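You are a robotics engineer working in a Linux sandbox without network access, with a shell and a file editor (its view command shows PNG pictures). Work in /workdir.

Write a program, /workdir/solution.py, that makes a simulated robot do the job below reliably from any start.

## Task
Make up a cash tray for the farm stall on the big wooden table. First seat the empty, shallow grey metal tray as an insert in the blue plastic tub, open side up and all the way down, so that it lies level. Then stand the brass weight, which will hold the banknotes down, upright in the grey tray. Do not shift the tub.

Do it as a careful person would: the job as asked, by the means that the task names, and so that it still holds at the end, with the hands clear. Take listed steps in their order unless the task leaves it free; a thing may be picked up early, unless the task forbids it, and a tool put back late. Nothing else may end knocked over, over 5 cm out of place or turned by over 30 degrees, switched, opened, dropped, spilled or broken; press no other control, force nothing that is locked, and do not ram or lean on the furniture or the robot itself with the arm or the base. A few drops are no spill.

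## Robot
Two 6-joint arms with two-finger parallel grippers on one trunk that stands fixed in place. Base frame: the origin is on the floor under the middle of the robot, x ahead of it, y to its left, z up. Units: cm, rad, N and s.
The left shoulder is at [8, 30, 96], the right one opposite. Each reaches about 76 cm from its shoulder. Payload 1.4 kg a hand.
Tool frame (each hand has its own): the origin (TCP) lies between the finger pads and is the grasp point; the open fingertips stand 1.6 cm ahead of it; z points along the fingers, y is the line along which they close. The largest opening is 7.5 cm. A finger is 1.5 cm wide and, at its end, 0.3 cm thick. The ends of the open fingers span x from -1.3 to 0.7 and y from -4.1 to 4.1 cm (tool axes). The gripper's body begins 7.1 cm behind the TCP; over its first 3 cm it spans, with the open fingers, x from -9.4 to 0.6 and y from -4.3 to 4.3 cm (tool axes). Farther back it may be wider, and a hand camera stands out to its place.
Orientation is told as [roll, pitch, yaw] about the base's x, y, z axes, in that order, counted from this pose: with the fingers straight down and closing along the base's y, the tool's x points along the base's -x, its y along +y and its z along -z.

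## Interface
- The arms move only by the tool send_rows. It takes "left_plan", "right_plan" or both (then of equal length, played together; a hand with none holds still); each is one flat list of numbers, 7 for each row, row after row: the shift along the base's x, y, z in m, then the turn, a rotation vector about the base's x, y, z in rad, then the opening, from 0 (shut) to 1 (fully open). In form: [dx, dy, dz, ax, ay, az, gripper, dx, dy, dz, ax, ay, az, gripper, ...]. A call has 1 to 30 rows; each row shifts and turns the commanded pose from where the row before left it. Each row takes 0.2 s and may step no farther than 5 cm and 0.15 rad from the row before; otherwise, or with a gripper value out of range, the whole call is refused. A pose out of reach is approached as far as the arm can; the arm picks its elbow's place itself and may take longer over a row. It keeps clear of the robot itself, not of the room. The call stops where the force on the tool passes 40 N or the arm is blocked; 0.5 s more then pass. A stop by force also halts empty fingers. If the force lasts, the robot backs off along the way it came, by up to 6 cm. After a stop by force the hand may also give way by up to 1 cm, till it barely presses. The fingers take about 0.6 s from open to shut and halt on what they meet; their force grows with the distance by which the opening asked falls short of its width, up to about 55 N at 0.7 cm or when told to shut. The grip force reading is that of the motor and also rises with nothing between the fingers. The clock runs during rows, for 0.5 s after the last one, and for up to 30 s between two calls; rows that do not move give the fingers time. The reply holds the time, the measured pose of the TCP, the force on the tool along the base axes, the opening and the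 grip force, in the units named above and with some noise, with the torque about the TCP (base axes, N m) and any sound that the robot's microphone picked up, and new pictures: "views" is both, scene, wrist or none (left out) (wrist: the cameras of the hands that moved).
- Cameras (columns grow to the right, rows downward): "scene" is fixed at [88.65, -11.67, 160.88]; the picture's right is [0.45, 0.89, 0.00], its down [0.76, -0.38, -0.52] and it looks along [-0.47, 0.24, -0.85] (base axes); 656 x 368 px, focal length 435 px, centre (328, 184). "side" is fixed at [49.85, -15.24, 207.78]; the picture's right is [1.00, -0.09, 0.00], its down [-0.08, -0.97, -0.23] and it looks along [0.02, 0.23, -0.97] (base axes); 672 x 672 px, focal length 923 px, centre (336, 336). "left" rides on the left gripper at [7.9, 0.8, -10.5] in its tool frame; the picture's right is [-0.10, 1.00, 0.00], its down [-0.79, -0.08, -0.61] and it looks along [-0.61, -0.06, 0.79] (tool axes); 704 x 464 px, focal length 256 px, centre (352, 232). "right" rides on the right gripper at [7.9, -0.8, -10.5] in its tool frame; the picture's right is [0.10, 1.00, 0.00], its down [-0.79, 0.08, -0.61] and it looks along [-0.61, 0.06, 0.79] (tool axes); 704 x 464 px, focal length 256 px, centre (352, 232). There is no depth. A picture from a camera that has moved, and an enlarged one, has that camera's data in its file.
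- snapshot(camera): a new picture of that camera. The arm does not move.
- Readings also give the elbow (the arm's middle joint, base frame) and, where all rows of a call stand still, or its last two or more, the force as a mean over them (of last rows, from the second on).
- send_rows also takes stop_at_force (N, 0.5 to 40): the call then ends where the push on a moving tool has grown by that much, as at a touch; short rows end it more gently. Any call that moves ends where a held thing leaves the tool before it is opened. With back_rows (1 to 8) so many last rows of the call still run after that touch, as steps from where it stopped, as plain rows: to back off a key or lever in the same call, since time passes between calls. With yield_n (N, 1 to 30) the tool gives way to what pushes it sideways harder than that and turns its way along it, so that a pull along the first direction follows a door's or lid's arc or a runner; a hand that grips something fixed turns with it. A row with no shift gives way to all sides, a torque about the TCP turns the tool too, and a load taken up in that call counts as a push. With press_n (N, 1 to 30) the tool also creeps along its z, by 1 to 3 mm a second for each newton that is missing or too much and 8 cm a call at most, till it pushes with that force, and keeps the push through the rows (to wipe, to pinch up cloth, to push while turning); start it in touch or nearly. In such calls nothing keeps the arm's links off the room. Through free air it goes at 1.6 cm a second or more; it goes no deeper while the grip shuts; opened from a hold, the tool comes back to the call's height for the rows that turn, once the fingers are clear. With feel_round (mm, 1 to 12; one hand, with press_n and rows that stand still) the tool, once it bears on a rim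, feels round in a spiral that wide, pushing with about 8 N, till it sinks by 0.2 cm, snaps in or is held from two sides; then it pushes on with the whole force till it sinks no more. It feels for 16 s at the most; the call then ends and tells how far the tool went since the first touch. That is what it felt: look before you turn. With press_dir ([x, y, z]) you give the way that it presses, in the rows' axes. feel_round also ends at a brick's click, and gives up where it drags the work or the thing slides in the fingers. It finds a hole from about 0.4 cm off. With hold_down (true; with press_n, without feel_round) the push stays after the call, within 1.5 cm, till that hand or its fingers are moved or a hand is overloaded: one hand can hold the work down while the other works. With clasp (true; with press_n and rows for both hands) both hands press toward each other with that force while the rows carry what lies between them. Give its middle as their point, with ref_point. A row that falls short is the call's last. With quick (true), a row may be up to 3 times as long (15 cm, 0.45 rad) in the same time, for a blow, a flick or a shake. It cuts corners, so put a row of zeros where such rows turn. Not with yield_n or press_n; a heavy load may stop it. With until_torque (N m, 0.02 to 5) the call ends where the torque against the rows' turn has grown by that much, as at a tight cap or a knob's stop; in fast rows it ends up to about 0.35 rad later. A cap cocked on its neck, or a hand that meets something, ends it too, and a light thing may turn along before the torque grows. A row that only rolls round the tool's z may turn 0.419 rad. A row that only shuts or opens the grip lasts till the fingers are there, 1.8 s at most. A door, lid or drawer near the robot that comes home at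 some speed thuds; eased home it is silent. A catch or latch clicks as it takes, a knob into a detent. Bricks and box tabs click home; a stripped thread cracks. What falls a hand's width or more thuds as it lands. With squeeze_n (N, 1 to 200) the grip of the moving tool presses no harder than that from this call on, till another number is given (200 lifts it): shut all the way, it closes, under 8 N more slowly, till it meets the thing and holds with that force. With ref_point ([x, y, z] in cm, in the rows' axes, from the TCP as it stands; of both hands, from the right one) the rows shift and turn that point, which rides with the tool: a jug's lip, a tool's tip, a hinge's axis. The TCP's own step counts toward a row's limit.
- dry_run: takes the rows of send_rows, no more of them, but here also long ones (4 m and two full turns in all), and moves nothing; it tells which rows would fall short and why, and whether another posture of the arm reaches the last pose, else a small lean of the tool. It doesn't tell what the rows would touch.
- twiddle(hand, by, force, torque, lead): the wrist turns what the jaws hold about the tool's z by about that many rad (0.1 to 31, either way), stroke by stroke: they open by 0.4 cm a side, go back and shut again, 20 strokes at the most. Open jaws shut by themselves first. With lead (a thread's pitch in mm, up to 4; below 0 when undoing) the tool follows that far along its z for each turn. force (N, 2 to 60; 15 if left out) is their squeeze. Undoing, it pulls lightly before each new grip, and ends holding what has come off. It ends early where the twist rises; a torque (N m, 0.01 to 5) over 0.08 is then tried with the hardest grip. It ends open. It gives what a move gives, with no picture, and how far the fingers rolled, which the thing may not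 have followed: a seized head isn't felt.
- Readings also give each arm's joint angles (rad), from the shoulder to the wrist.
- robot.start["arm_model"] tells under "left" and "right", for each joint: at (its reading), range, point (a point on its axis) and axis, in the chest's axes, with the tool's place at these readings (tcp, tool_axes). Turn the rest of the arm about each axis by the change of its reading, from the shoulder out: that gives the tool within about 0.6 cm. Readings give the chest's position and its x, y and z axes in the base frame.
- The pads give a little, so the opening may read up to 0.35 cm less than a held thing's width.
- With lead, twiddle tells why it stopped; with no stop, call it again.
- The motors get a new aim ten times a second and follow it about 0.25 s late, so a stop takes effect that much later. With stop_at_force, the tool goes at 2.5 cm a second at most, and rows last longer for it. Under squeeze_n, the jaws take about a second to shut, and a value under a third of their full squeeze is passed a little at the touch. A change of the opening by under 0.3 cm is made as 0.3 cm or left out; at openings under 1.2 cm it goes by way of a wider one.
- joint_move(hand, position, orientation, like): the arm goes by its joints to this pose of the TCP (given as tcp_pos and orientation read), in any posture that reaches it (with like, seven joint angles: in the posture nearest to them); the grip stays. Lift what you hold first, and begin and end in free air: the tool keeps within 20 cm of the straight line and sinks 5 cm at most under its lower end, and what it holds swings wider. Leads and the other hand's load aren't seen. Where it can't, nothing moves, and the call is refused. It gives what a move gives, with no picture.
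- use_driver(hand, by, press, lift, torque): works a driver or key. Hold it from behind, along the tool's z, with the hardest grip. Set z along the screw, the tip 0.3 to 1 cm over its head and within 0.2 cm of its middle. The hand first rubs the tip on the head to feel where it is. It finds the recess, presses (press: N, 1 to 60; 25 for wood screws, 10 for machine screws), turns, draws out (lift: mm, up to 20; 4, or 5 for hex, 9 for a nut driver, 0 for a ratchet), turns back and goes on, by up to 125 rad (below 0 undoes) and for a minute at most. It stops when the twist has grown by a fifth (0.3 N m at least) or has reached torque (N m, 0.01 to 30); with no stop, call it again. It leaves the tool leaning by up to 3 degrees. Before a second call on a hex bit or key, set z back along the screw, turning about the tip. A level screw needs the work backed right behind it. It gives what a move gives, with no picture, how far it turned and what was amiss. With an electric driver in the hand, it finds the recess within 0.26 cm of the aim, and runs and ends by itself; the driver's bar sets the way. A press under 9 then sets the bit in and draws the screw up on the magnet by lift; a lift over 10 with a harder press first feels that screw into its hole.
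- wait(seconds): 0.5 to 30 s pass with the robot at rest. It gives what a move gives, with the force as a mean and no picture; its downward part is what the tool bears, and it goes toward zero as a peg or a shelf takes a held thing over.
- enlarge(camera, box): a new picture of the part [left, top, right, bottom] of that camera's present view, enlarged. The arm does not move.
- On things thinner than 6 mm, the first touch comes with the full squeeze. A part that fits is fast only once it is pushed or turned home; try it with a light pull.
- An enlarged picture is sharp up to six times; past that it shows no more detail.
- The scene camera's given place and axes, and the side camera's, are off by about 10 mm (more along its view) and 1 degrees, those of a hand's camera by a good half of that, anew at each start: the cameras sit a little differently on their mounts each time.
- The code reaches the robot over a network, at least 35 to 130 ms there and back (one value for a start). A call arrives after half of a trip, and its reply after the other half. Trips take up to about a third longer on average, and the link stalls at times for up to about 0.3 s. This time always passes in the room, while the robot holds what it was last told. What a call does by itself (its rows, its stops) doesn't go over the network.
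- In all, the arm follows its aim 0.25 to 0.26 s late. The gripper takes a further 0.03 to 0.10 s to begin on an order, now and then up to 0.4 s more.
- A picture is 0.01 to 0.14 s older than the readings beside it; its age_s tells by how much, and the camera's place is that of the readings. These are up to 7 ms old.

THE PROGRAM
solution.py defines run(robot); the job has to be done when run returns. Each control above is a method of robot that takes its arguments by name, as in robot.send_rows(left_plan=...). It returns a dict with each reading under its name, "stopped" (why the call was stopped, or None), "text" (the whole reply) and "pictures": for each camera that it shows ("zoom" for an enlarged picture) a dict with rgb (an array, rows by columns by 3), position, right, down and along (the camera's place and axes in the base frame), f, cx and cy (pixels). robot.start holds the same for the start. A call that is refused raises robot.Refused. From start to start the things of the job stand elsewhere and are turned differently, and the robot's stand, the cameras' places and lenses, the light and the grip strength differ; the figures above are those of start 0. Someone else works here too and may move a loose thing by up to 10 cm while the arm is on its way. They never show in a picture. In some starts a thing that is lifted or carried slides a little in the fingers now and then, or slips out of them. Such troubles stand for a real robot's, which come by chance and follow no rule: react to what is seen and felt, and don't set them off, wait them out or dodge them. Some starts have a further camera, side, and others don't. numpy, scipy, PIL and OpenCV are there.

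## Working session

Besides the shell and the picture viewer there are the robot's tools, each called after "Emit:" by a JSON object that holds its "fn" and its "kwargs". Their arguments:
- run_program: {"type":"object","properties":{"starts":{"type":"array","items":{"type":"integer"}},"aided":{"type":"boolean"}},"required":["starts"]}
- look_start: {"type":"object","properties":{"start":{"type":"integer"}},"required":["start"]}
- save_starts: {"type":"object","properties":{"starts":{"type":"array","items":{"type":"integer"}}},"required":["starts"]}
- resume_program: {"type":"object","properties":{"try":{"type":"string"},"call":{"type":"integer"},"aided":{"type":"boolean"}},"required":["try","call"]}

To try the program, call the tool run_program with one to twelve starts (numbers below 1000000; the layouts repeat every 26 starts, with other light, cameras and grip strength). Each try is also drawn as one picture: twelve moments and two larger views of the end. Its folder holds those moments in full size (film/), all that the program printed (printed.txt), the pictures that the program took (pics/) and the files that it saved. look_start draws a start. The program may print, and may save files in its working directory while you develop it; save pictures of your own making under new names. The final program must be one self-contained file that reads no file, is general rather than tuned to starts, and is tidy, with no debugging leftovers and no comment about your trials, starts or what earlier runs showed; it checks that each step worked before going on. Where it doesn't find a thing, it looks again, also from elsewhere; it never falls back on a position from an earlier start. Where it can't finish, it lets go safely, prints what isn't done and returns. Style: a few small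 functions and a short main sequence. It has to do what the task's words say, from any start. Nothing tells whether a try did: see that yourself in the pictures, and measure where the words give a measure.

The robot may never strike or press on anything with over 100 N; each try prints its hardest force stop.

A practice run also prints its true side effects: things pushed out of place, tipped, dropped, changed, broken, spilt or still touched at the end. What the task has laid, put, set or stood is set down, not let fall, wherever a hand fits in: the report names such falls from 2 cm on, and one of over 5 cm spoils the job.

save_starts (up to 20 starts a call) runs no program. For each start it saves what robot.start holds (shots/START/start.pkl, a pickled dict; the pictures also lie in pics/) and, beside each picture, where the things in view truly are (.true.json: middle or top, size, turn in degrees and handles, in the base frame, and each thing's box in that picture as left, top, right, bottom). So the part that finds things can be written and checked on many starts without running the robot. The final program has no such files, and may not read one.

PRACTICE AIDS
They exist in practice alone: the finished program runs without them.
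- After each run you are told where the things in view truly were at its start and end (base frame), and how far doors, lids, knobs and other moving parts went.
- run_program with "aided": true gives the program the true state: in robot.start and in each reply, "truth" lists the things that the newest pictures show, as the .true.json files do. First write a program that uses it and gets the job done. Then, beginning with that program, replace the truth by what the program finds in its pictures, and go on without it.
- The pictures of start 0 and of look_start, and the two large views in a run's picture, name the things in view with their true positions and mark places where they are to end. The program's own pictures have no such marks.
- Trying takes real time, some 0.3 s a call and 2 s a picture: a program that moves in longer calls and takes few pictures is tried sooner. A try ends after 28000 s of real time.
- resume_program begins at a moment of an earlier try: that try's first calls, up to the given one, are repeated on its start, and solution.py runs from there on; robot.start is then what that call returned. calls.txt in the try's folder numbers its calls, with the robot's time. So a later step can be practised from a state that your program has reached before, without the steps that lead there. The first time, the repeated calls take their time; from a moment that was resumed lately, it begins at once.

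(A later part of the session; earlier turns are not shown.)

```bash
cd /workdir; cat dev/core.py | sed -n 520,1100p
```

```text
    def grip(self, opening, squeeze=200):
        self.opening = opening
        self.send([self.aim] * 2, squeeze_n=squeeze)

    def carry(self, pose, pace=1.0):
        """Bring the held thing here."""
        self.move(pose @ np.linalg.inv(self.held.grasp), pace)

    def set_down(self, pose, opening, supported=True):
        """Lower the held thing to the pose, let what supports it there take it over, and let go."""
        self.carry(raised(pose, 0.15), pace=0.6)
        if supported:
            self.glide(raised(self.read, -0.5), pace=0.7)
        self.release(opening)

    def release(self, opening):
        self.held, start = None, self.pose
        self.grip(opening)
        self.move(raised(start, 1.5), rounds=2)
        self.move(raised(start, 7.5), rounds=1)

    def carry_back(self):
        """Bring the held thing over the spot that it was taken from."""
        for pose in (self.pose @ self.held.grasp, self.origin):
            self.carry(raised(pose, CARRY - pose[2, 3]), pace=1.5)

    def travel(self, pose):
        """Move the empty hand to a pose by way of a height that clears the things."""
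        for stop in (self.pose, pose):
            if stop[2, 3] < TABLE + 11:
                self.move(raised(stop, TABLE + 11 - stop[2, 3]), 3.5 if stop is pose else 1.5, rounds=1)
        self.move(pose, 3.5, rounds=2)

    def park(self):
        if self.opening == 0:
            self.release(min(self.width + 1.0, FULLY_OPEN))
        pose = frame([24, 47 * self.side, 100], tool_axes(0.6 * self.side, 20 * DEG))
        if np.linalg.norm(gap(pose, self.pose)[:3]) > 3:
            self.travel(pose)


# ---------------------------------------------------------------- the table and what is on it

class World:
    """The cameras, the arms, and what is known of the things."""

    def __init__(self, robot):
        self.robot, self.things, self.bare = robot, {}, None
        self.snags = []  # where a hand's camera was when a move went wrong
        self.arms = [Arm(robot, "left"), Arm(robot, "right")]
        self.cameras = {name: Belief(camera_pose(picture), FIRM) for name, picture in robot.start["pictures"].items()
                        if name in ("scene", "side")}

    @property
    def busy(self):
        """The arm that holds something, if any."""
        return next((arm for arm in self.arms if arm.held), None)

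    def fixed_views(self, around=None):
        """New views of the fixed cameras: whole, or enlarged around a point."""
        views = []
        for name, camera in self.cameras.items():
            if around is None:
                view = View(self.robot.snapshot(camera=name)["pictures"][name], camera)
            else:
                whole = View(self.robot.start["pictures"][name], camera)
                pixels = whole.project(ball(around, 15))[0]
                corners = np.clip([pixels.min(0), pixels.max(0)], 0, whole.free.shape[::-1]).astype(int)
                if (corners[1] - corners[0]).min() < 40:
                    continue
                view = View(self.robot.enlarge(camera=name, box=corners.ravel().tolist())["pictures"]["zoom"], camera)
            view.blank([part for arm in self.arms for part in arm.parts()], 0.8)
            views.append(view)
        return views

    def hand_picture(self, arm):
        picture = self.robot.snapshot(camera=arm.name)["pictures"][arm.name]
        arm.read = camera_pose(picture) @ np.linalg.inv(arm.given_mount)
        return picture

    def hand_view(self, arm):
        view = View(self.hand_picture(arm), Belief(arm.pose, arm.sigma), arm.mount)
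        view.blank([apply(arm.pose, part) for part in hand_parts(arm.width)], 0.3)
        return view

    def survey(self, arm, y):
        """Hold the open hand over the table; place its camera by the fingers, and the hand by the known things."""
        arm.opening = FULLY_OPEN
        arm.travel(frame([47, y, TABLE + 16], tool_axes(np.arctan2(y - arm.base[1], 41), 15 * DEG)))
        view = View(self.hand_picture(arm), Belief(arm.given_mount, HAND_CAMERA))
        view.free[300:] = 0
        fingers = Belief(np.eye(4), FIRM, parts=finger_parts(arm.width))
        if sureness(refine([view], [fingers], 20), fingers, [view])[0] > 0.65:
            arm.mount = view.carrier.pose
        view, things = self.hand_view(arm), [Belief(thing.pose, FIRM, name) for name, thing in self.things.items()]
        support = refine([view], things, 40)
        if any(sureness(support, thing, [view])[0] > 0.6 for thing in things if thing.name != "weight"):
            arm.learn(view.carrier.pose)
        return view

    def acquaint(self, arm):
        """Survey with an arm that has not done so yet."""
        for y in (24, 12, 34):
            if arm.mount is arm.given_mount or arm.seen_at is None:
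                self.survey(arm, y * arm.side)
        arm.park()

    def detect(self, name, views):
        """Search the views for a thing that stands on the table."""
        found = []
        for view in views:
            still = Belief(view.carrier.pose, FIRM)
            view.carrier, carrier = still, view.carrier
            for pose, likeness in guesses(view, name):
                thing = Belief(pose, np.array([1, 1, 0.7, DEG, DEG, 5 * DEG]), name)
                sure = sureness(refine([view], [thing], 4), thing, [view])[0]
                if sure > 0.38:
                    found.append((sure + likeness, thing.pose))
            view.carrier = carrier
        if found:
            self.things[name] = Belief(max(found, key=itemgetter(0))[1], LOOSE, name)
            self.level(name)
        return bool(found)

    def holders(self, name):
        """The things that this one may be in."""
        return [self.things[other] for other in ORDER[:ORDER.index(name)] if other in self.things]

    def floor(self, name, pose):
        """The height of what a thing at this pose would rest on."""
        return max([TABLE] + [holder.pose[2, 3] + FLOOR[holder.name] for holder in self.holders(name) if over(holder, pose)])

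    def level(self, name):
        """Take a thing that stands about level, or a lying weight, to rest on the floor under it."""
        thing = self.things[name]
        height, axis = self.floor(name, thing.pose), thing.pose[:3, 2]
        if axis[2] > np.cos(5 * DEG):
            thing.pose, thing.sigma = standing(thing.pose, height), RESTING
        elif name == "weight" and lying(thing.pose):
            axes = turn(np.arctan2(axis[1], axis[0]) * UP) @ turn([0, 90 * DEG, 0])
            thing.pose, thing.sigma = frame([*thing.pose[:2, 3], height + 2.15], axes), RESTING

    def examine(self, name):
        """Tell from enlarged views whether a thing stands, leans or lies."""
        thing, holders = self.things[name], self.holders(name)
        views, found = self.fixed_views(thing.pose[:3, 3] + UP), []
        for pose in postures(name, thing.pose):
            trial = Belief(pose, np.array([1, 1, 0.7, *[DEG if name == "weight" else 5 * DEG] * 2, 8 * DEG]), name)
            sure = sureness(refine(views, [trial], 3, holders), trial, views)[0]
            found.append((sure + 0.05 * (pose is thing.pose), trial.pose))
        thing.pose, thing.sigma = max(found, key=itemgetter(0))[1], LOOSE
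        self.level(name)

    def find(self, name, views):
        """Look for a thing in the fixed cameras' views, then with the free hands from several places."""
        self.things.pop(name, None)
        if self.detect(name, views):
            return
        for y, arm in itertools.product((24, 6, 42), [arm for arm in self.arms if not arm.held]):
            views = [self.survey(arm, y * arm.side)]
            arm.park()
            if self.detect(name, views + self.fixed_views()):
                return
        raise Trouble(f"the {name} is not to be seen")

    def take_stock(self):
        """With the free hands out of the way, find all that is not held, and where the table is bare."""
        for arm in self.arms:
            if not arm.held:
                arm.park()
        views = self.fixed_views()
        for name in SHAPES:
            if not (self.busy and self.busy.held.name == name):
                self.find(name, views)
        if not self.busy:
            wooden = [(abs(view.top_view(0)) < [0.1, 0.14, 0.5]).all(2) for view in views]
            covered = [self.covered(thing, 2.5) for thing in self.things.values()]
            self.bare = cv2.medianBlur(np.any(wooden + covered, axis=0).astype(np.uint8), 5)

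    @staticmethod
    def covered(thing, margin):
        """The cells of GRID within the margin of a thing."""
        points = apply(np.linalg.inv(thing.pose), GRID) * [1, 1, 0] + (9 if thing.name in FLOOR else 1) * UP
        return depth_inside(thing.name, points) > -margin

    def calibrate(self):
        """Make the fixed cameras agree with each other and with things that stand on a level table."""
        things = list(self.things.values())
        views = [view for thing in things for view in self.fixed_views(thing.pose[:3, 3] + 2 * UP)]
        for camera in self.cameras.values():
            camera.sigma = FIXED_CAMERA
        for thing in things:
            thing.sigma = RESTING * [5, 5, 1, 1, 1, 1]
        refine(views, things, 16)
        for belief in things + list(self.cameras.values()):
            belief.sigma = RESTING if belief.name else FIRM

    def look(self, arm, name):
        """Correct a thing, its neighbours and the hand from new pictures, and check that none is far from its place."""
        thing = self.things[name]
        views = self.fixed_views((arm.pose @ thing.grasp if arm.held else thing.pose)[:3, 3] + UP) + [self.hand_view(arm)]
        if arm.held:
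            thing.pose = arm.pose @ thing.grasp
        before = {t: t.pose for t in self.things.values() if np.linalg.norm(gap(t.pose, thing.pose)[:2]) < 28}
        hand = views[-1].carrier
        thing.parent = hand if arm.held else None
        support = refine(views, list(before), 20)
        for other, pose in before.items():
            sure, points = sureness(support, other, views)
            shift = gap(np.linalg.inv(hand.pose) @ other.pose, other.grasp)[:3] if other is arm.held else gap(other.pose, pose)[:2]
            if points > 25 and sure < 0.42 or np.linalg.norm(shift) > 1.5:
                other.pose = pose
                if other is arm.held:
                    raise Trouble(f"the {name} is not seen in the fingers")
                if other is thing or other.name in FLOOR and np.linalg.norm(gap(pose, thing.pose)[:2]) < 8:
                    raise Moved(f"the {other.name} is not where it was")
        arm.learn(hand.pose)
        if arm.held:
            thing.grasp, thing.sigma = np.linalg.inv(arm.pose) @ thing.pose, HELD[name]

    def free_spots(self, name):
        """Poses on bare table, clear of its edge and of the other things, where a thing can be put down."""
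        taken = np.any([self.bare == 0] + [self.covered(t, 1.5) for t in self.things.values() if t.name != name], axis=0)
        front = min(apply(thing.pose, thing.parts[0])[:, 0].min() for thing in self.things.values()) + 3
        spots, handy = [], (abs(GRID[..., 1]) < 40) & (GRID[..., 0] > front) & (GRID[..., 0] < 66)
        for yaw in [0.0] if name == "weight" else np.arange(0, 180, 20) * DEG:
            free = handy & (cv2.filter2D(taken.astype(np.float32), -1, footprint(name, yaw, 1.0)) < 0.5)
            spots += [frame(point, turn(yaw * UP)) for point in GRID[::4, ::6][free[::4, ::6]]]
        return spots

    def in_place(self, name):
        """Whether a thing stands level on the floor of the one that it goes in."""
        holder = self.things[GOES_IN[name]]
        pose = np.linalg.inv(holder.pose) @ self.things[name].pose
        inside = depth_inside(holder.name, apply(pose, ring(*SHAPES[name][0][1]))).min() > -0.3
        return inside and abs(pose[2, 3] - FLOOR[holder.name]) < 0.45 and pose[2, 2] > np.cos(4 * DEG)


# ---------------------------------------------------------------- planning

# Grasps are tool poses in a thing's frame. Each may be used in several ways, as the thing's symmetry allows.
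Grasps = namedtuple("Grasps", "tools ways costs")
Plan = namedtuple("Plan", "arm take rest")


def ways_to_use(name, tool):
    """The weight may face anywhere. The tray may face either way, and be left tipped up about the pinched wall."""
    if name == "weight":
        return [(frame(axes=turn(yaw * UP)), 0) for yaw in np.arange(0, 360, 12) * DEG]
    if name == "knob":
        return [(frame(axes=turn(roll * DEG * UP)), (roll / 20) ** 2) for roll in range(-20, 21, 5)]
    pivot = tool[:3, 3]
    hinge = np.cross(UP, tool[:3, 1]) * np.sign(pivot @ tool[:3, 1])
    return [(frame(axes=turn(end * UP)) @ frame(pivot, turn(hinge * tip * DEG)) @ frame(-pivot), (tip / 7) ** 2)
            for end in (0, np.pi) for tip in (0, 5, 10, 15)]


def make_grasps(name, choices):
    uses = [ways_to_use(name, tool) for tool, _ in choices]
    return Grasps(np.array([tool for tool, _ in choices]), np.array([[way for way, _ in use] for use in uses]),
                  np.array([[cost + extra for _, extra in use] for use, (_, cost) in zip(uses, choices)]))


def wall_pinch(facing, half, side, lean, along):
    out, yaw = turn(facing * UP)[:, 0], facing - side * 90 * DEG
    height = FLOOR["tray"] + 0.15 + 1.6 * np.cos(lean) + 0.6 * np.sin(lean)
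    return frame(half * out + along * tool_axes(yaw, 0)[:, 0] + height * UP, tool_axes(yaw, lean))


def knob_pinch(yaw, lean):
    """A fingertip grasp of the lying weight's knob; the yaw counts from where its top points."""
    axes = turn([0, -90 * DEG, 0]) @ tool_axes(yaw, lean)
    return frame(KNOB - 0.9 * axes[:, 2], axes)


GRASPS = {
    "tray": make_grasps("tray", [(wall_pinch(facing, half, side, lean, along), 1.2 * lean ** 2 + 0.12 * along ** 2)
                                 for facing, half, alongs in ((0, 7.35, (0, 2.5)), (90 * DEG, 5.35, (0, 2.5, 4.5)))
                                 for along in alongs for side in (1, -1) for lean in np.arange(0, 51, 5) * DEG]),
    "weight": make_grasps("weight", [(frame(height * UP, tool_axes(0, lean)), 0.8 * (lean - 20 * DEG) ** 2 + height - 2.4)
                                     for height, leans in ((2.4, (15, 51)), (3.0, (15, 56)), (5.4, (55, 66)))
                                     for lean in np.arange(*leans, 5) * DEG]),
}
KNOB_GRASPS = make_grasps("knob", [(knob_pinch(yaw, lean * DEG), ((lean - best) / 25) ** 2)
                                   for yaw, least, best in ((0, 0, 10), (np.pi, 36, 42)) for lean in range(least, 50, 6)])


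def opening_at(world, name, pose):
    """The fingers open less inside the tub, and for the knob of a lying weight."""
    return JAWS[name].narrow if over(world.things["tub"], pose) or lying(pose) else JAWS[name].wide


def effort(world, arm, name, grasps, pose, taking):
    """For each grasp, the least cost of taking or leaving a thing at this pose, and the way to do so."""
    tools = pose @ grasps.ways @ grasps.tools[:, None]
    low, high = (arm.margin(arm.as_read(raised(tools, height))) for height in (0, CARRY - pose[2, 3]))
    margin = np.minimum(low, high)
    if taking:  # the thing is level, and may be drawn in a little as it rises
        fit = (low > 0.4) & (high > -1.2) & (grasps.ways[..., 2, 2] > np.cos(DEG))
    else:
        fit = margin > 0.4
    cost = np.where(fit, grasps.costs + 0.3 * np.maximum(3.5 - margin, 0) ** 2 - 0.02 * np.minimum(margin, 10), np.inf)
    points = apply(tools[fit], hand_skin(opening_at(world, name, pose)))
    room = [distance_to(thing, points).min(1) for thing in world.things.values() if thing.name != name]
    room = np.min(room + [points[:, -14:, 2].min(1) - TABLE - 0.3], axis=0)
    cost[fit] += np.where(room > 0.15, 0.25 / np.maximum(room, 0.15) ** 2, np.inf)
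    for snag in world.snags:
        cost += 3 * (np.linalg.norm(apply(tools, CAMERA[None])[..., 0, :2] - snag, axis=-1) < 3.5)
    return cost.min(1), grasps.ways[np.arange(len(cost)), cost.argmin(1)]


def goals(world, name):
    """Where in its holder a thing may be let go, with a cost for being off the middle or off the floor."""
    holder = world.things[GOES_IN[name]]
    if name == "tray":
        places = [(x, 0, z, 4 * z ** 2) for x in (-0.7, 0.7) for z in (0, 1, 1.7)]
    else:
        places = [(x, y, 0, 0.05 * x * x + 0.2 * y * y) for x in (-3, -1.5, 0, 1.5, 3) for y in (-1.2, 0, 1.2)]
    return [(holder.pose @ frame([x, y, z + FLOOR[holder.name]]), cost) for x, y, z, cost in places]


def stopovers(world, name, finish):
    """Spots on the table where a thing may be grasped anew, with the cost of going on from there."""
    for spot in world.free_spots(name):
        cost = min((effort(world, arm, name, GRASPS[name], spot, True)[0] + finish[arm]).min() for arm in world.arms)
        if cost < np.inf:
            yield spot, cost + 2.5


def plan_move(world, name):
    """The best next move for a thing, held or not: straight to its goal, or else to a stopover."""
    thing, ends = world.things[name], goals(world, name)
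    finish = {arm: np.min([effort(world, arm, name, GRASPS[name], end, False)[0] + cost for end, cost in ends], axis=0)
              for arm in world.arms}
    if world.busy:
        grasps = make_grasps(name, [(np.linalg.inv(thing.grasp), 0)])
        takes = {world.busy: (np.zeros(1), np.eye(4)[None])}
    else:
        grasps = GRASPS[name]
        takes = {arm: effort(world, arm, name, grasps, thing.pose, True) for arm in world.arms}

    def options(targets):
        for (arm, (taking, takes_by)), (target, cost) in itertools.product(takes.items(), targets):
            leaving, leaves_by = effort(world, arm, name, grasps, target, False)
            i = (taking + leaving).argmin()
            rest = np.linalg.inv(world.things[GOES_IN[name]].pose) @ target @ leaves_by[i]
            yield taking[i] + leaving[i] + cost, Plan(arm, takes_by[i] @ grasps.tools[i], rest)

    best = min(options(ends), key=itemgetter(0))
    if best[0] > min(costs.min() for costs in finish.values()) + 4:
        best = min([best, *options(stopovers(world, name, finish))], key=itemgetter(0))
    if best[0] == np.inf:
        raise Trouble(f"no grasp brings the {name} to its place")
    return best[1]


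def plan_standing_up(world):
    """The best grasp of the lying weight's knob."""
    options = []
    for arm in world.arms:
        costs, ways = effort(world, arm, "weight", KNOB_GRASPS, world.things["weight"].pose, True)
        options += [(cost, Plan(arm, way @ tool, None)) for cost, way, tool in zip(costs, ways, KNOB_GRASPS.tools)]
    cost, plan = min(options, key=itemgetter(0))
    if cost == np.inf:
        raise Trouble("no grasp takes the lying weight")
    return plan


# ---------------------------------------------------------------- the job

def seize(world, name, plan, squeeze=200):
    """Come down on a thing in stages and grip it."""
    arm, thing = plan.arm, world.things[name]
    for other in world.arms:
        if other is not arm:
            other.park()
    arm.opening = opening_at(world, name, thing.pose)
    arm.travel(raised(thing.pose @ plan.take, HOVER[name][0]))
    for height in HOVER[name][1:] + (0, 0):
        world.look(arm, name)
        arm.move(raised(thing.pose @ plan.take, height))
    if np.linalg.norm(gap(arm.pose, thing.pose @ plan.take)[:3]) > 0.9:
        raise Trouble(f"the fingers did not get down to the {name}")
    arm.grip(0, squeeze)
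    if not JAWS[name].least < arm.width < JAWS[name].most:
        raise Trouble(f"the fingers missed the {name}")
    arm.held, arm.origin = thing, thing.pose
    thing.sigma, thing.grasp = TAKEN[name], np.linalg.inv(arm.pose) @ thing.pose


def stand_up(world):
    """Pinch the lying weight lightly by its knob and lift that, so that it swings upright, and set it on its foot."""
    plan, pose = plan_standing_up(world), world.things["weight"].pose
    seize(world, "weight", plan, squeeze=7)
    arm, start = plan.arm, plan.arm.pose
    for back, up, rounds in ((0.3, 1.0, 4), (1.3, 2.6, 3), (3.3, 4.4, 5), (3.3, 3.4, 3)):
        arm.move(frame(up * UP - back * pose[:3, 2]) @ start, rounds=rounds)
    arm.glide(raised(arm.read, -0.3), pace=0.7)
    arm.release(JAWS["weight"].narrow)
    world.take_stock()
    world.examine("weight")


def pick(world, name, plan):
    """Grip a thing and lift it level."""
    seize(world, name, plan)
    arm, start = plan.arm, plan.arm.pose
    arm.move(raised(start, 1.0), rounds=6)
    arm.move(raised(start, 3.5))
    world.look(arm, name)
    arm.carry(raised(arm.origin, CARRY - arm.origin[2, 3]))
    world.look(arm, name)


def put(world, name, plan):
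    """Bring the held thing in line over its place, lower it in stages and let go."""
    arm, thing, holder = plan.arm, world.things[name], world.things[GOES_IN[name]]
    foot = apply(holder.pose @ plan.rest, thing.parts[0])[:, 2].min()
    for height in np.maximum(np.array([CARRY, TABLE + 6.1, TABLE + 3.5, TABLE + 1.7]) - foot, 0.3):
        for _ in range(4):
            arm.carry(raised(holder.pose @ plan.rest, height), pace=2.0 if height > 6 else 1.0)
            world.look(arm, name)
            miss = apply(thing.pose, thing.parts[0]) - apply(raised(holder.pose @ plan.rest, height), thing.parts[0])
            if np.linalg.norm(miss[:, :2], axis=1).max() < 0.35 + 0.1 * height and abs(miss[:, 2]).max() < 0.5 + 0.1 * height:
                break
        else:
            raise Trouble(f"the {name} does not come in line with its place")
    rest = holder.pose @ plan.rest
    floor = world.floor(name, rest)
    arm.set_down(rest, opening_at(world, name, rest), supported=foot < floor + 0.5)
    thing.pose, thing.sigma = standing(rest, floor), LOOSE
    world.look(arm, name)
    world.level(name)


def put_back(world):
    arm = world.busy
    if arm:
        arm.carry_back()
        arm.set_down(arm.origin, opening_at(world, arm.held.name, arm.origin))


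def recover(world, name, mishap):
    """Get back to a known state. A held thing is put back, unless only its holder has moved."""
    print(f"{mishap}; looking again")
    if not isinstance(mishap, (Moved, Dropped)):
        world.snags += [apply(arm.pose, CAMERA)[0, :2] for arm in world.arms]
    if world.busy and isinstance(mishap, Moved):
        world.busy.carry_back()
    else:
        put_back(world)
    world.take_stock()
    if not world.busy:
        world.examine(name)


def bring(world, name):
    """Get a thing into its holder, in as many moves and attempts as it takes."""
    mishap = None
    for _ in range(12):
        try:
            if mishap:
                recover(world, name, mishap)
            if name == "weight" and lying(world.things[name].pose):
                mishap = None
                stand_up(world)
                continue
            if not world.busy:
                if world.in_place(name) and not isinstance(mishap, Dropped):
                    return
                pick(world, name, plan_move(world, name))
            put(world, name, plan_move(world, name))
            mishap = None
        except Trouble as trouble:
            mishap = trouble
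    raise Trouble(f"the {name} could not be set in the {GOES_IN[name]} ({mishap})")


def clear_hands(world):
    for step in [partial(put_back, world)] + [arm.park for arm in world.arms]:
        try:
            step()
        except (Trouble, world.robot.Refused) as trouble:
            print(f"while clearing the hands: {trouble}")


def run(robot):
    world, to_do = World(robot), dict(GOES_IN)
    try:
        world.take_stock()
        world.calibrate()
        for arm in world.arms:
            world.acquaint(arm)
        for name in GOES_IN:
            bring(world, name)
            print(f"the {name} is in the {to_do.pop(name)}")
    except (Trouble, robot.Refused) as trouble:
        print(f"{trouble}; not done:", ", ".join(f"the {name} in the {holder}" for name, holder in to_do.items()))
    clear_hands(world)
```

```bash
cd /workdir; cat dev/debug.py; echo ------; cat dev/extra.py; echo -----; ls runs | tail -20
```

```text
# ================================================================ practice wrapper
import pickle, time, copy, traceback
_F=open('out.txt','w')
def OUT(*a): print(*a,file=_F,flush=True)
_NAMES={'tray':('nut catch tray',1.0,90),'weight':('500 gram weight',2.95,0),'tub':('blue tray',0.4,0)}
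_LOG=[]; _LOOKS=[]; _TRUE={}; _CLOCK=[0]
def _pack(r):
    r=dict(r)
    if r.get('pictures'): r['pictures']={k:dict(p,rgb=cv2.imencode('.png',np.ascontiguousarray(p['rgb']))[1]) for k,p in r['pictures'].items()}
    return r
class _Rec:
    def __init__(s,robot): s.robot=robot; s.start=robot.start; s.Refused=robot.Refused; s.note(s.start)
    def note(s,r):
        for t in r.get('truth') or []: _TRUE[t['name']]=t
        if 'clock' in r: _CLOCK[0]=r['clock']
    def __getattr__(s,k):
        def f(**kw):
            r=getattr(s.robot,k)(**kw); _LOG.append((k,kw,_pack(r))); s.note(r)
            if r.get('stopped'): OUT('   STOPPED',r['stopped'])
            return r
        return f
def _v(x,n=2): return '['+' '.join(f'{v:.{n}f}' for v in x)+']'
def _g(a,b):
    g=gap(a,b); return _v(g[:3])+_v(g[3:]/DEG,1)
def _th(t):
    s=f'{t.name} {_v(t.pose[:3,3])} yaw {np.degrees(np.arctan2(t.pose[1,0],t.pose[0,0])):.1f} tilt {np.degrees(np.arccos(min(1,t.pose[2,2]))):.1f}'
    k,h,dy=_NAMES[t.name]
    if k in _TRUE:
        T=_TRUE[k]; c=np.array(T.get('centre',T.get('top')))
        s+=f" | err {_v(t.pose[:3,3]+h*t.pose[:3,2]-c)} yaw {(np.degrees(np.arctan2(t.pose[1,0],t.pose[0,0]))-T['yaw']-dy+90)%180-90:.1f} T tilt {T.get('tilt')}"
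    return s
def _state(w):
    return dict(things={n:dict(pose=t.pose,sigma=t.sigma,grasp=t.grasp) for n,t in w.things.items()},cams={n:c.pose for n,c in w.cameras.items()},
        arms=[{k:(v.name if k=='held' and v else v) for k,v in a.__dict__.items() if k!='robot'} for a in w.arms])
_last={}
_refine=refine
def refine(views,things,*a):
    s=_refine(views,things,*a); _last.update(views=views,things=things,support=s,poses={t:t.pose for t in things}); return s
def _overlay(name):
    ims=[]
    pics=[p for k,kw,r in _LOG[-8:] for p in (r.get('pictures') or {}).values()][-len(_last['views']):]
    for v,p in zip(_last['views'],pics):
        im=cv2.imdecode(p['rgb'],1).copy()
        if im.shape[:2]!=v.free.shape: continue
        im[v.free==0]=im[v.free==0]//3*2
        for t in _last['things']:
            keep=t.pose; t.pose=_last['poses'][t]; pts=outline(v,t,_last['things'])[0]
            if len(pts):
                for q in v.project(apply(t.pose,pts))[0]: cv2.circle(im,(int(q[0]*4),int(q[1]*4)),5,(255,0,255) if t.name!='tub' else (255,255,0),-1,cv2.LINE_AA,2)
            t.pose=keep
        ims.append(cv2.resize(im,(im.shape[1]*464//im.shape[0],464),interpolation=cv2.INTER_AREA))
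    if ims: cv2.imwrite(name,np.hstack(ims)[...,::-1],[cv2.IMWRITE_JPEG_QUALITY,88])
def _sure():
    return ' '.join(f"{t.name}:"+'/'.join(f"{sureness(_last['support'],t,[v])[0]:.2f}" for v in _last['views']) for t in _last['things'])
_look=World.look
def _look2(w,arm,name,*a,**k):
    n=len(_LOOKS); _LOOKS.append((len(_LOG),_state(w),arm.name,name,a,k)); before=arm.pose; t0=time.process_time()
    try: return _look(w,arm,name,*a,**k)
    finally:
        OUT(f' LOOK {n} call {len(_LOG)} t={_CLOCK[0]} cpu {time.process_time()-t0:.1f} {arm.name} {_sure()} hand+{_g(arm.pose,before)} w={arm.width}')
        for t in _last['things']:
            if t.name==name or t.name==GOES_IN[name]: OUT('     ',_th(t))
        if arm.held: OUT('      grasp',_g(np.linalg.inv(arm.held.grasp),_last.get('take',np.eye(4))))
        _overlay(f'look{n:02d}.jpg')
World.look=_look2
_survey=World.survey
def _survey2(w,arm,y):
    r=_survey(w,arm,y); OUT(f' SURVEY {arm.name} {y} mount {_g(arm.mount,arm.given_mount)} hand {_g(arm.pose,arm.read)} {_sure()}'); _overlay(f'survey_{arm.name}_{len(_LOG)}.jpg'); return r
World.survey=_survey2
_find=World.find
def _find2(w,name,v):
    _find(w,name,v); OUT('FIND call',len(_LOG),_th(w.things[name]))
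World.find=_find2
_exa=World.examine
def _exa2(w,name):
    t0=time.process_time(); _exa(w,name); t=w.things[name]; OUT('EXAMINE call',len(_LOG),_th(t),'axis',_v(t.pose[:3,2]),f'cpu {time.process_time()-t0:.1f}')
World.examine=_exa2
_psu=plan_standing_up
def plan_standing_up(w):
    p=_psu(w); T=w.things['weight'].pose@p.take; a=p.arm
    OUT(f"PLAN standup {a.name} r={a.polar(T)[1]:.1f} yaw,lean,tilt={_v(a.polar(T)[3:]/DEG,0)} m={a.margin(a.as_read(T)):.1f}"); return p
_cal=World.calibrate
def _cal2(w):
    _cal(w); OUT('CAL',_sure())
    for t in w.things.values(): OUT('     ',_th(t))
World.calibrate=_cal2
_move=Arm.move
def _move2(a,pose,*x,**k):
    n=len(_LOG); _move(a,pose,*x,**k)
    OUT(f'   move {a.name} z={pose[2,3]:.1f} calls {len(_LOG)-n} err {_g(a.pose,pose)} lead {_g(a.aim,a.read)} m {a.margin(a.aim):.1f}')
Arm.move=_move2
_grip=Arm.grip
def _grip2(a,o,*x):
    p=a.pose; _grip(a,o,*x); OUT(f'   grip {o} -> {a.width} drift {_g(a.pose,p)} at z={a.pose[2,3]:.2f}')
Arm.grip=_grip2
_plan=plan_move
def plan_move(w,name):
    t0=time.process_time(); p=_plan(w,name); _last['take']=p.take if not w.busy else _last.get('take')
    a=p.arm; d=lambda T:f"r={a.polar(T)[1]:.1f} yaw,lean,tilt={_v(a.polar(T)[3:]/DEG,0)} m={a.margin(a.as_read(T)):.1f}"
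    rest=w.things[GOES_IN[name]].pose@p.rest
    OUT(f'PLAN {name} call {len(_LOG)} {a.name} tcp {_v(p.take[:3,3],1)} {d(w.things[name].pose@p.take)} -> rest {_v(p.rest[:3,3],1)} tip {np.degrees(np.arccos(min(1,p.rest[2,2]))):.0f} cpu {time.process_time()-t0:.1f}'+(' '+d(rest@p.take) if w.busy else ''))
    return p
_print=print
def print(*a,**k):
    _print(*a,**k)
    if 'file' not in k: OUT('PRINT',*a)
_run=run
def run(robot):
    try: _run(_Rec(robot))
    except Exception: OUT(traceback.format_exc()); raise
    finally:
        OUT('END clock',_CLOCK[0],'calls',len(_LOG)); pickle.dump((_pack(robot.start),_LOG,_LOOKS),open('log.pkl','wb'))
------

# fault injection: (distance from the tub's middle, height of the foot, tilt, direction of tilt)
_MODES={(112,33):dict(tray=(9,8,0,0),weight=(0,8,0,0)),
        (78,100):dict(tray=(5,8,0,0),weight=(7.5,8,0,0)),
        (106,51):dict(tray=(12,8,0,0),weight=(0,7,25,90)),
        (144,39):dict(tray=(7,8,0,0),weight=(20,5,30,90)),
        (142,20):dict(tray=(3,8,0,0),weight=(20,5,30,180)),
        (88,-24):dict(tray=(10,8,0,0),weight=(10,8,0,0))}
_MODE={}
_put=put
def put(w,name,plan):
    if name not in _MODE: return _put(w,name,plan)
    D,h,tilt,way=_MODE.pop(name); arm=plan.arm; tub=w.things['tub'].pose
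    a=arm.polar(arm.pose); b=arm.polar(raised(w.things[GOES_IN[name]].pose@plan.rest,7.5)@np.linalg.inv(arm.held.grasp))
    for s in np.linspace(0,1,100):
        T=arm.from_polar(*(a+(b-a)*s))@arm.held.grasp
        if np.linalg.norm(gap(T,tub)[:2])<=D: break
    arm.carry(T,2.0)
    axis=turn(way*DEG*UP)@arm.pose[:3,1]
    T=frame([*T[:2,3],TABLE+h],turn(axis*tilt*DEG)@T[:3,:3])
    if tilt: arm.carry(T,1.0)
    arm.held=None; arm.grip(FULLY_OPEN); arm.aim=arm.read; arm.move(raised(arm.pose,2.5),rounds=1); arm.opening=0.0
    OUT('INJECT',name,T[:3,3].round(1))
    raise Dropped(f'the {name} was dropped for practice')
_run1=_run
def _run(robot):
    p=robot.start['pictures']['scene']['position']
    for k,m in _MODES.items():
        if abs(k[0]-p[0])<1.1 and abs(k[1]-p[1])<1.1: _MODE.update(m)
    OUT('MODE',_MODE)
    _run1(robot)
-----
011_start31
011_start32
011_start33
011_start34
011_start35
011_start36
011_start37
012_start36
013_start34
013_start52
013_start53
013_start54
013_start55
013_start64
014_start27
014_start31
014_start32
014_start33
014_start35
014_start36
```

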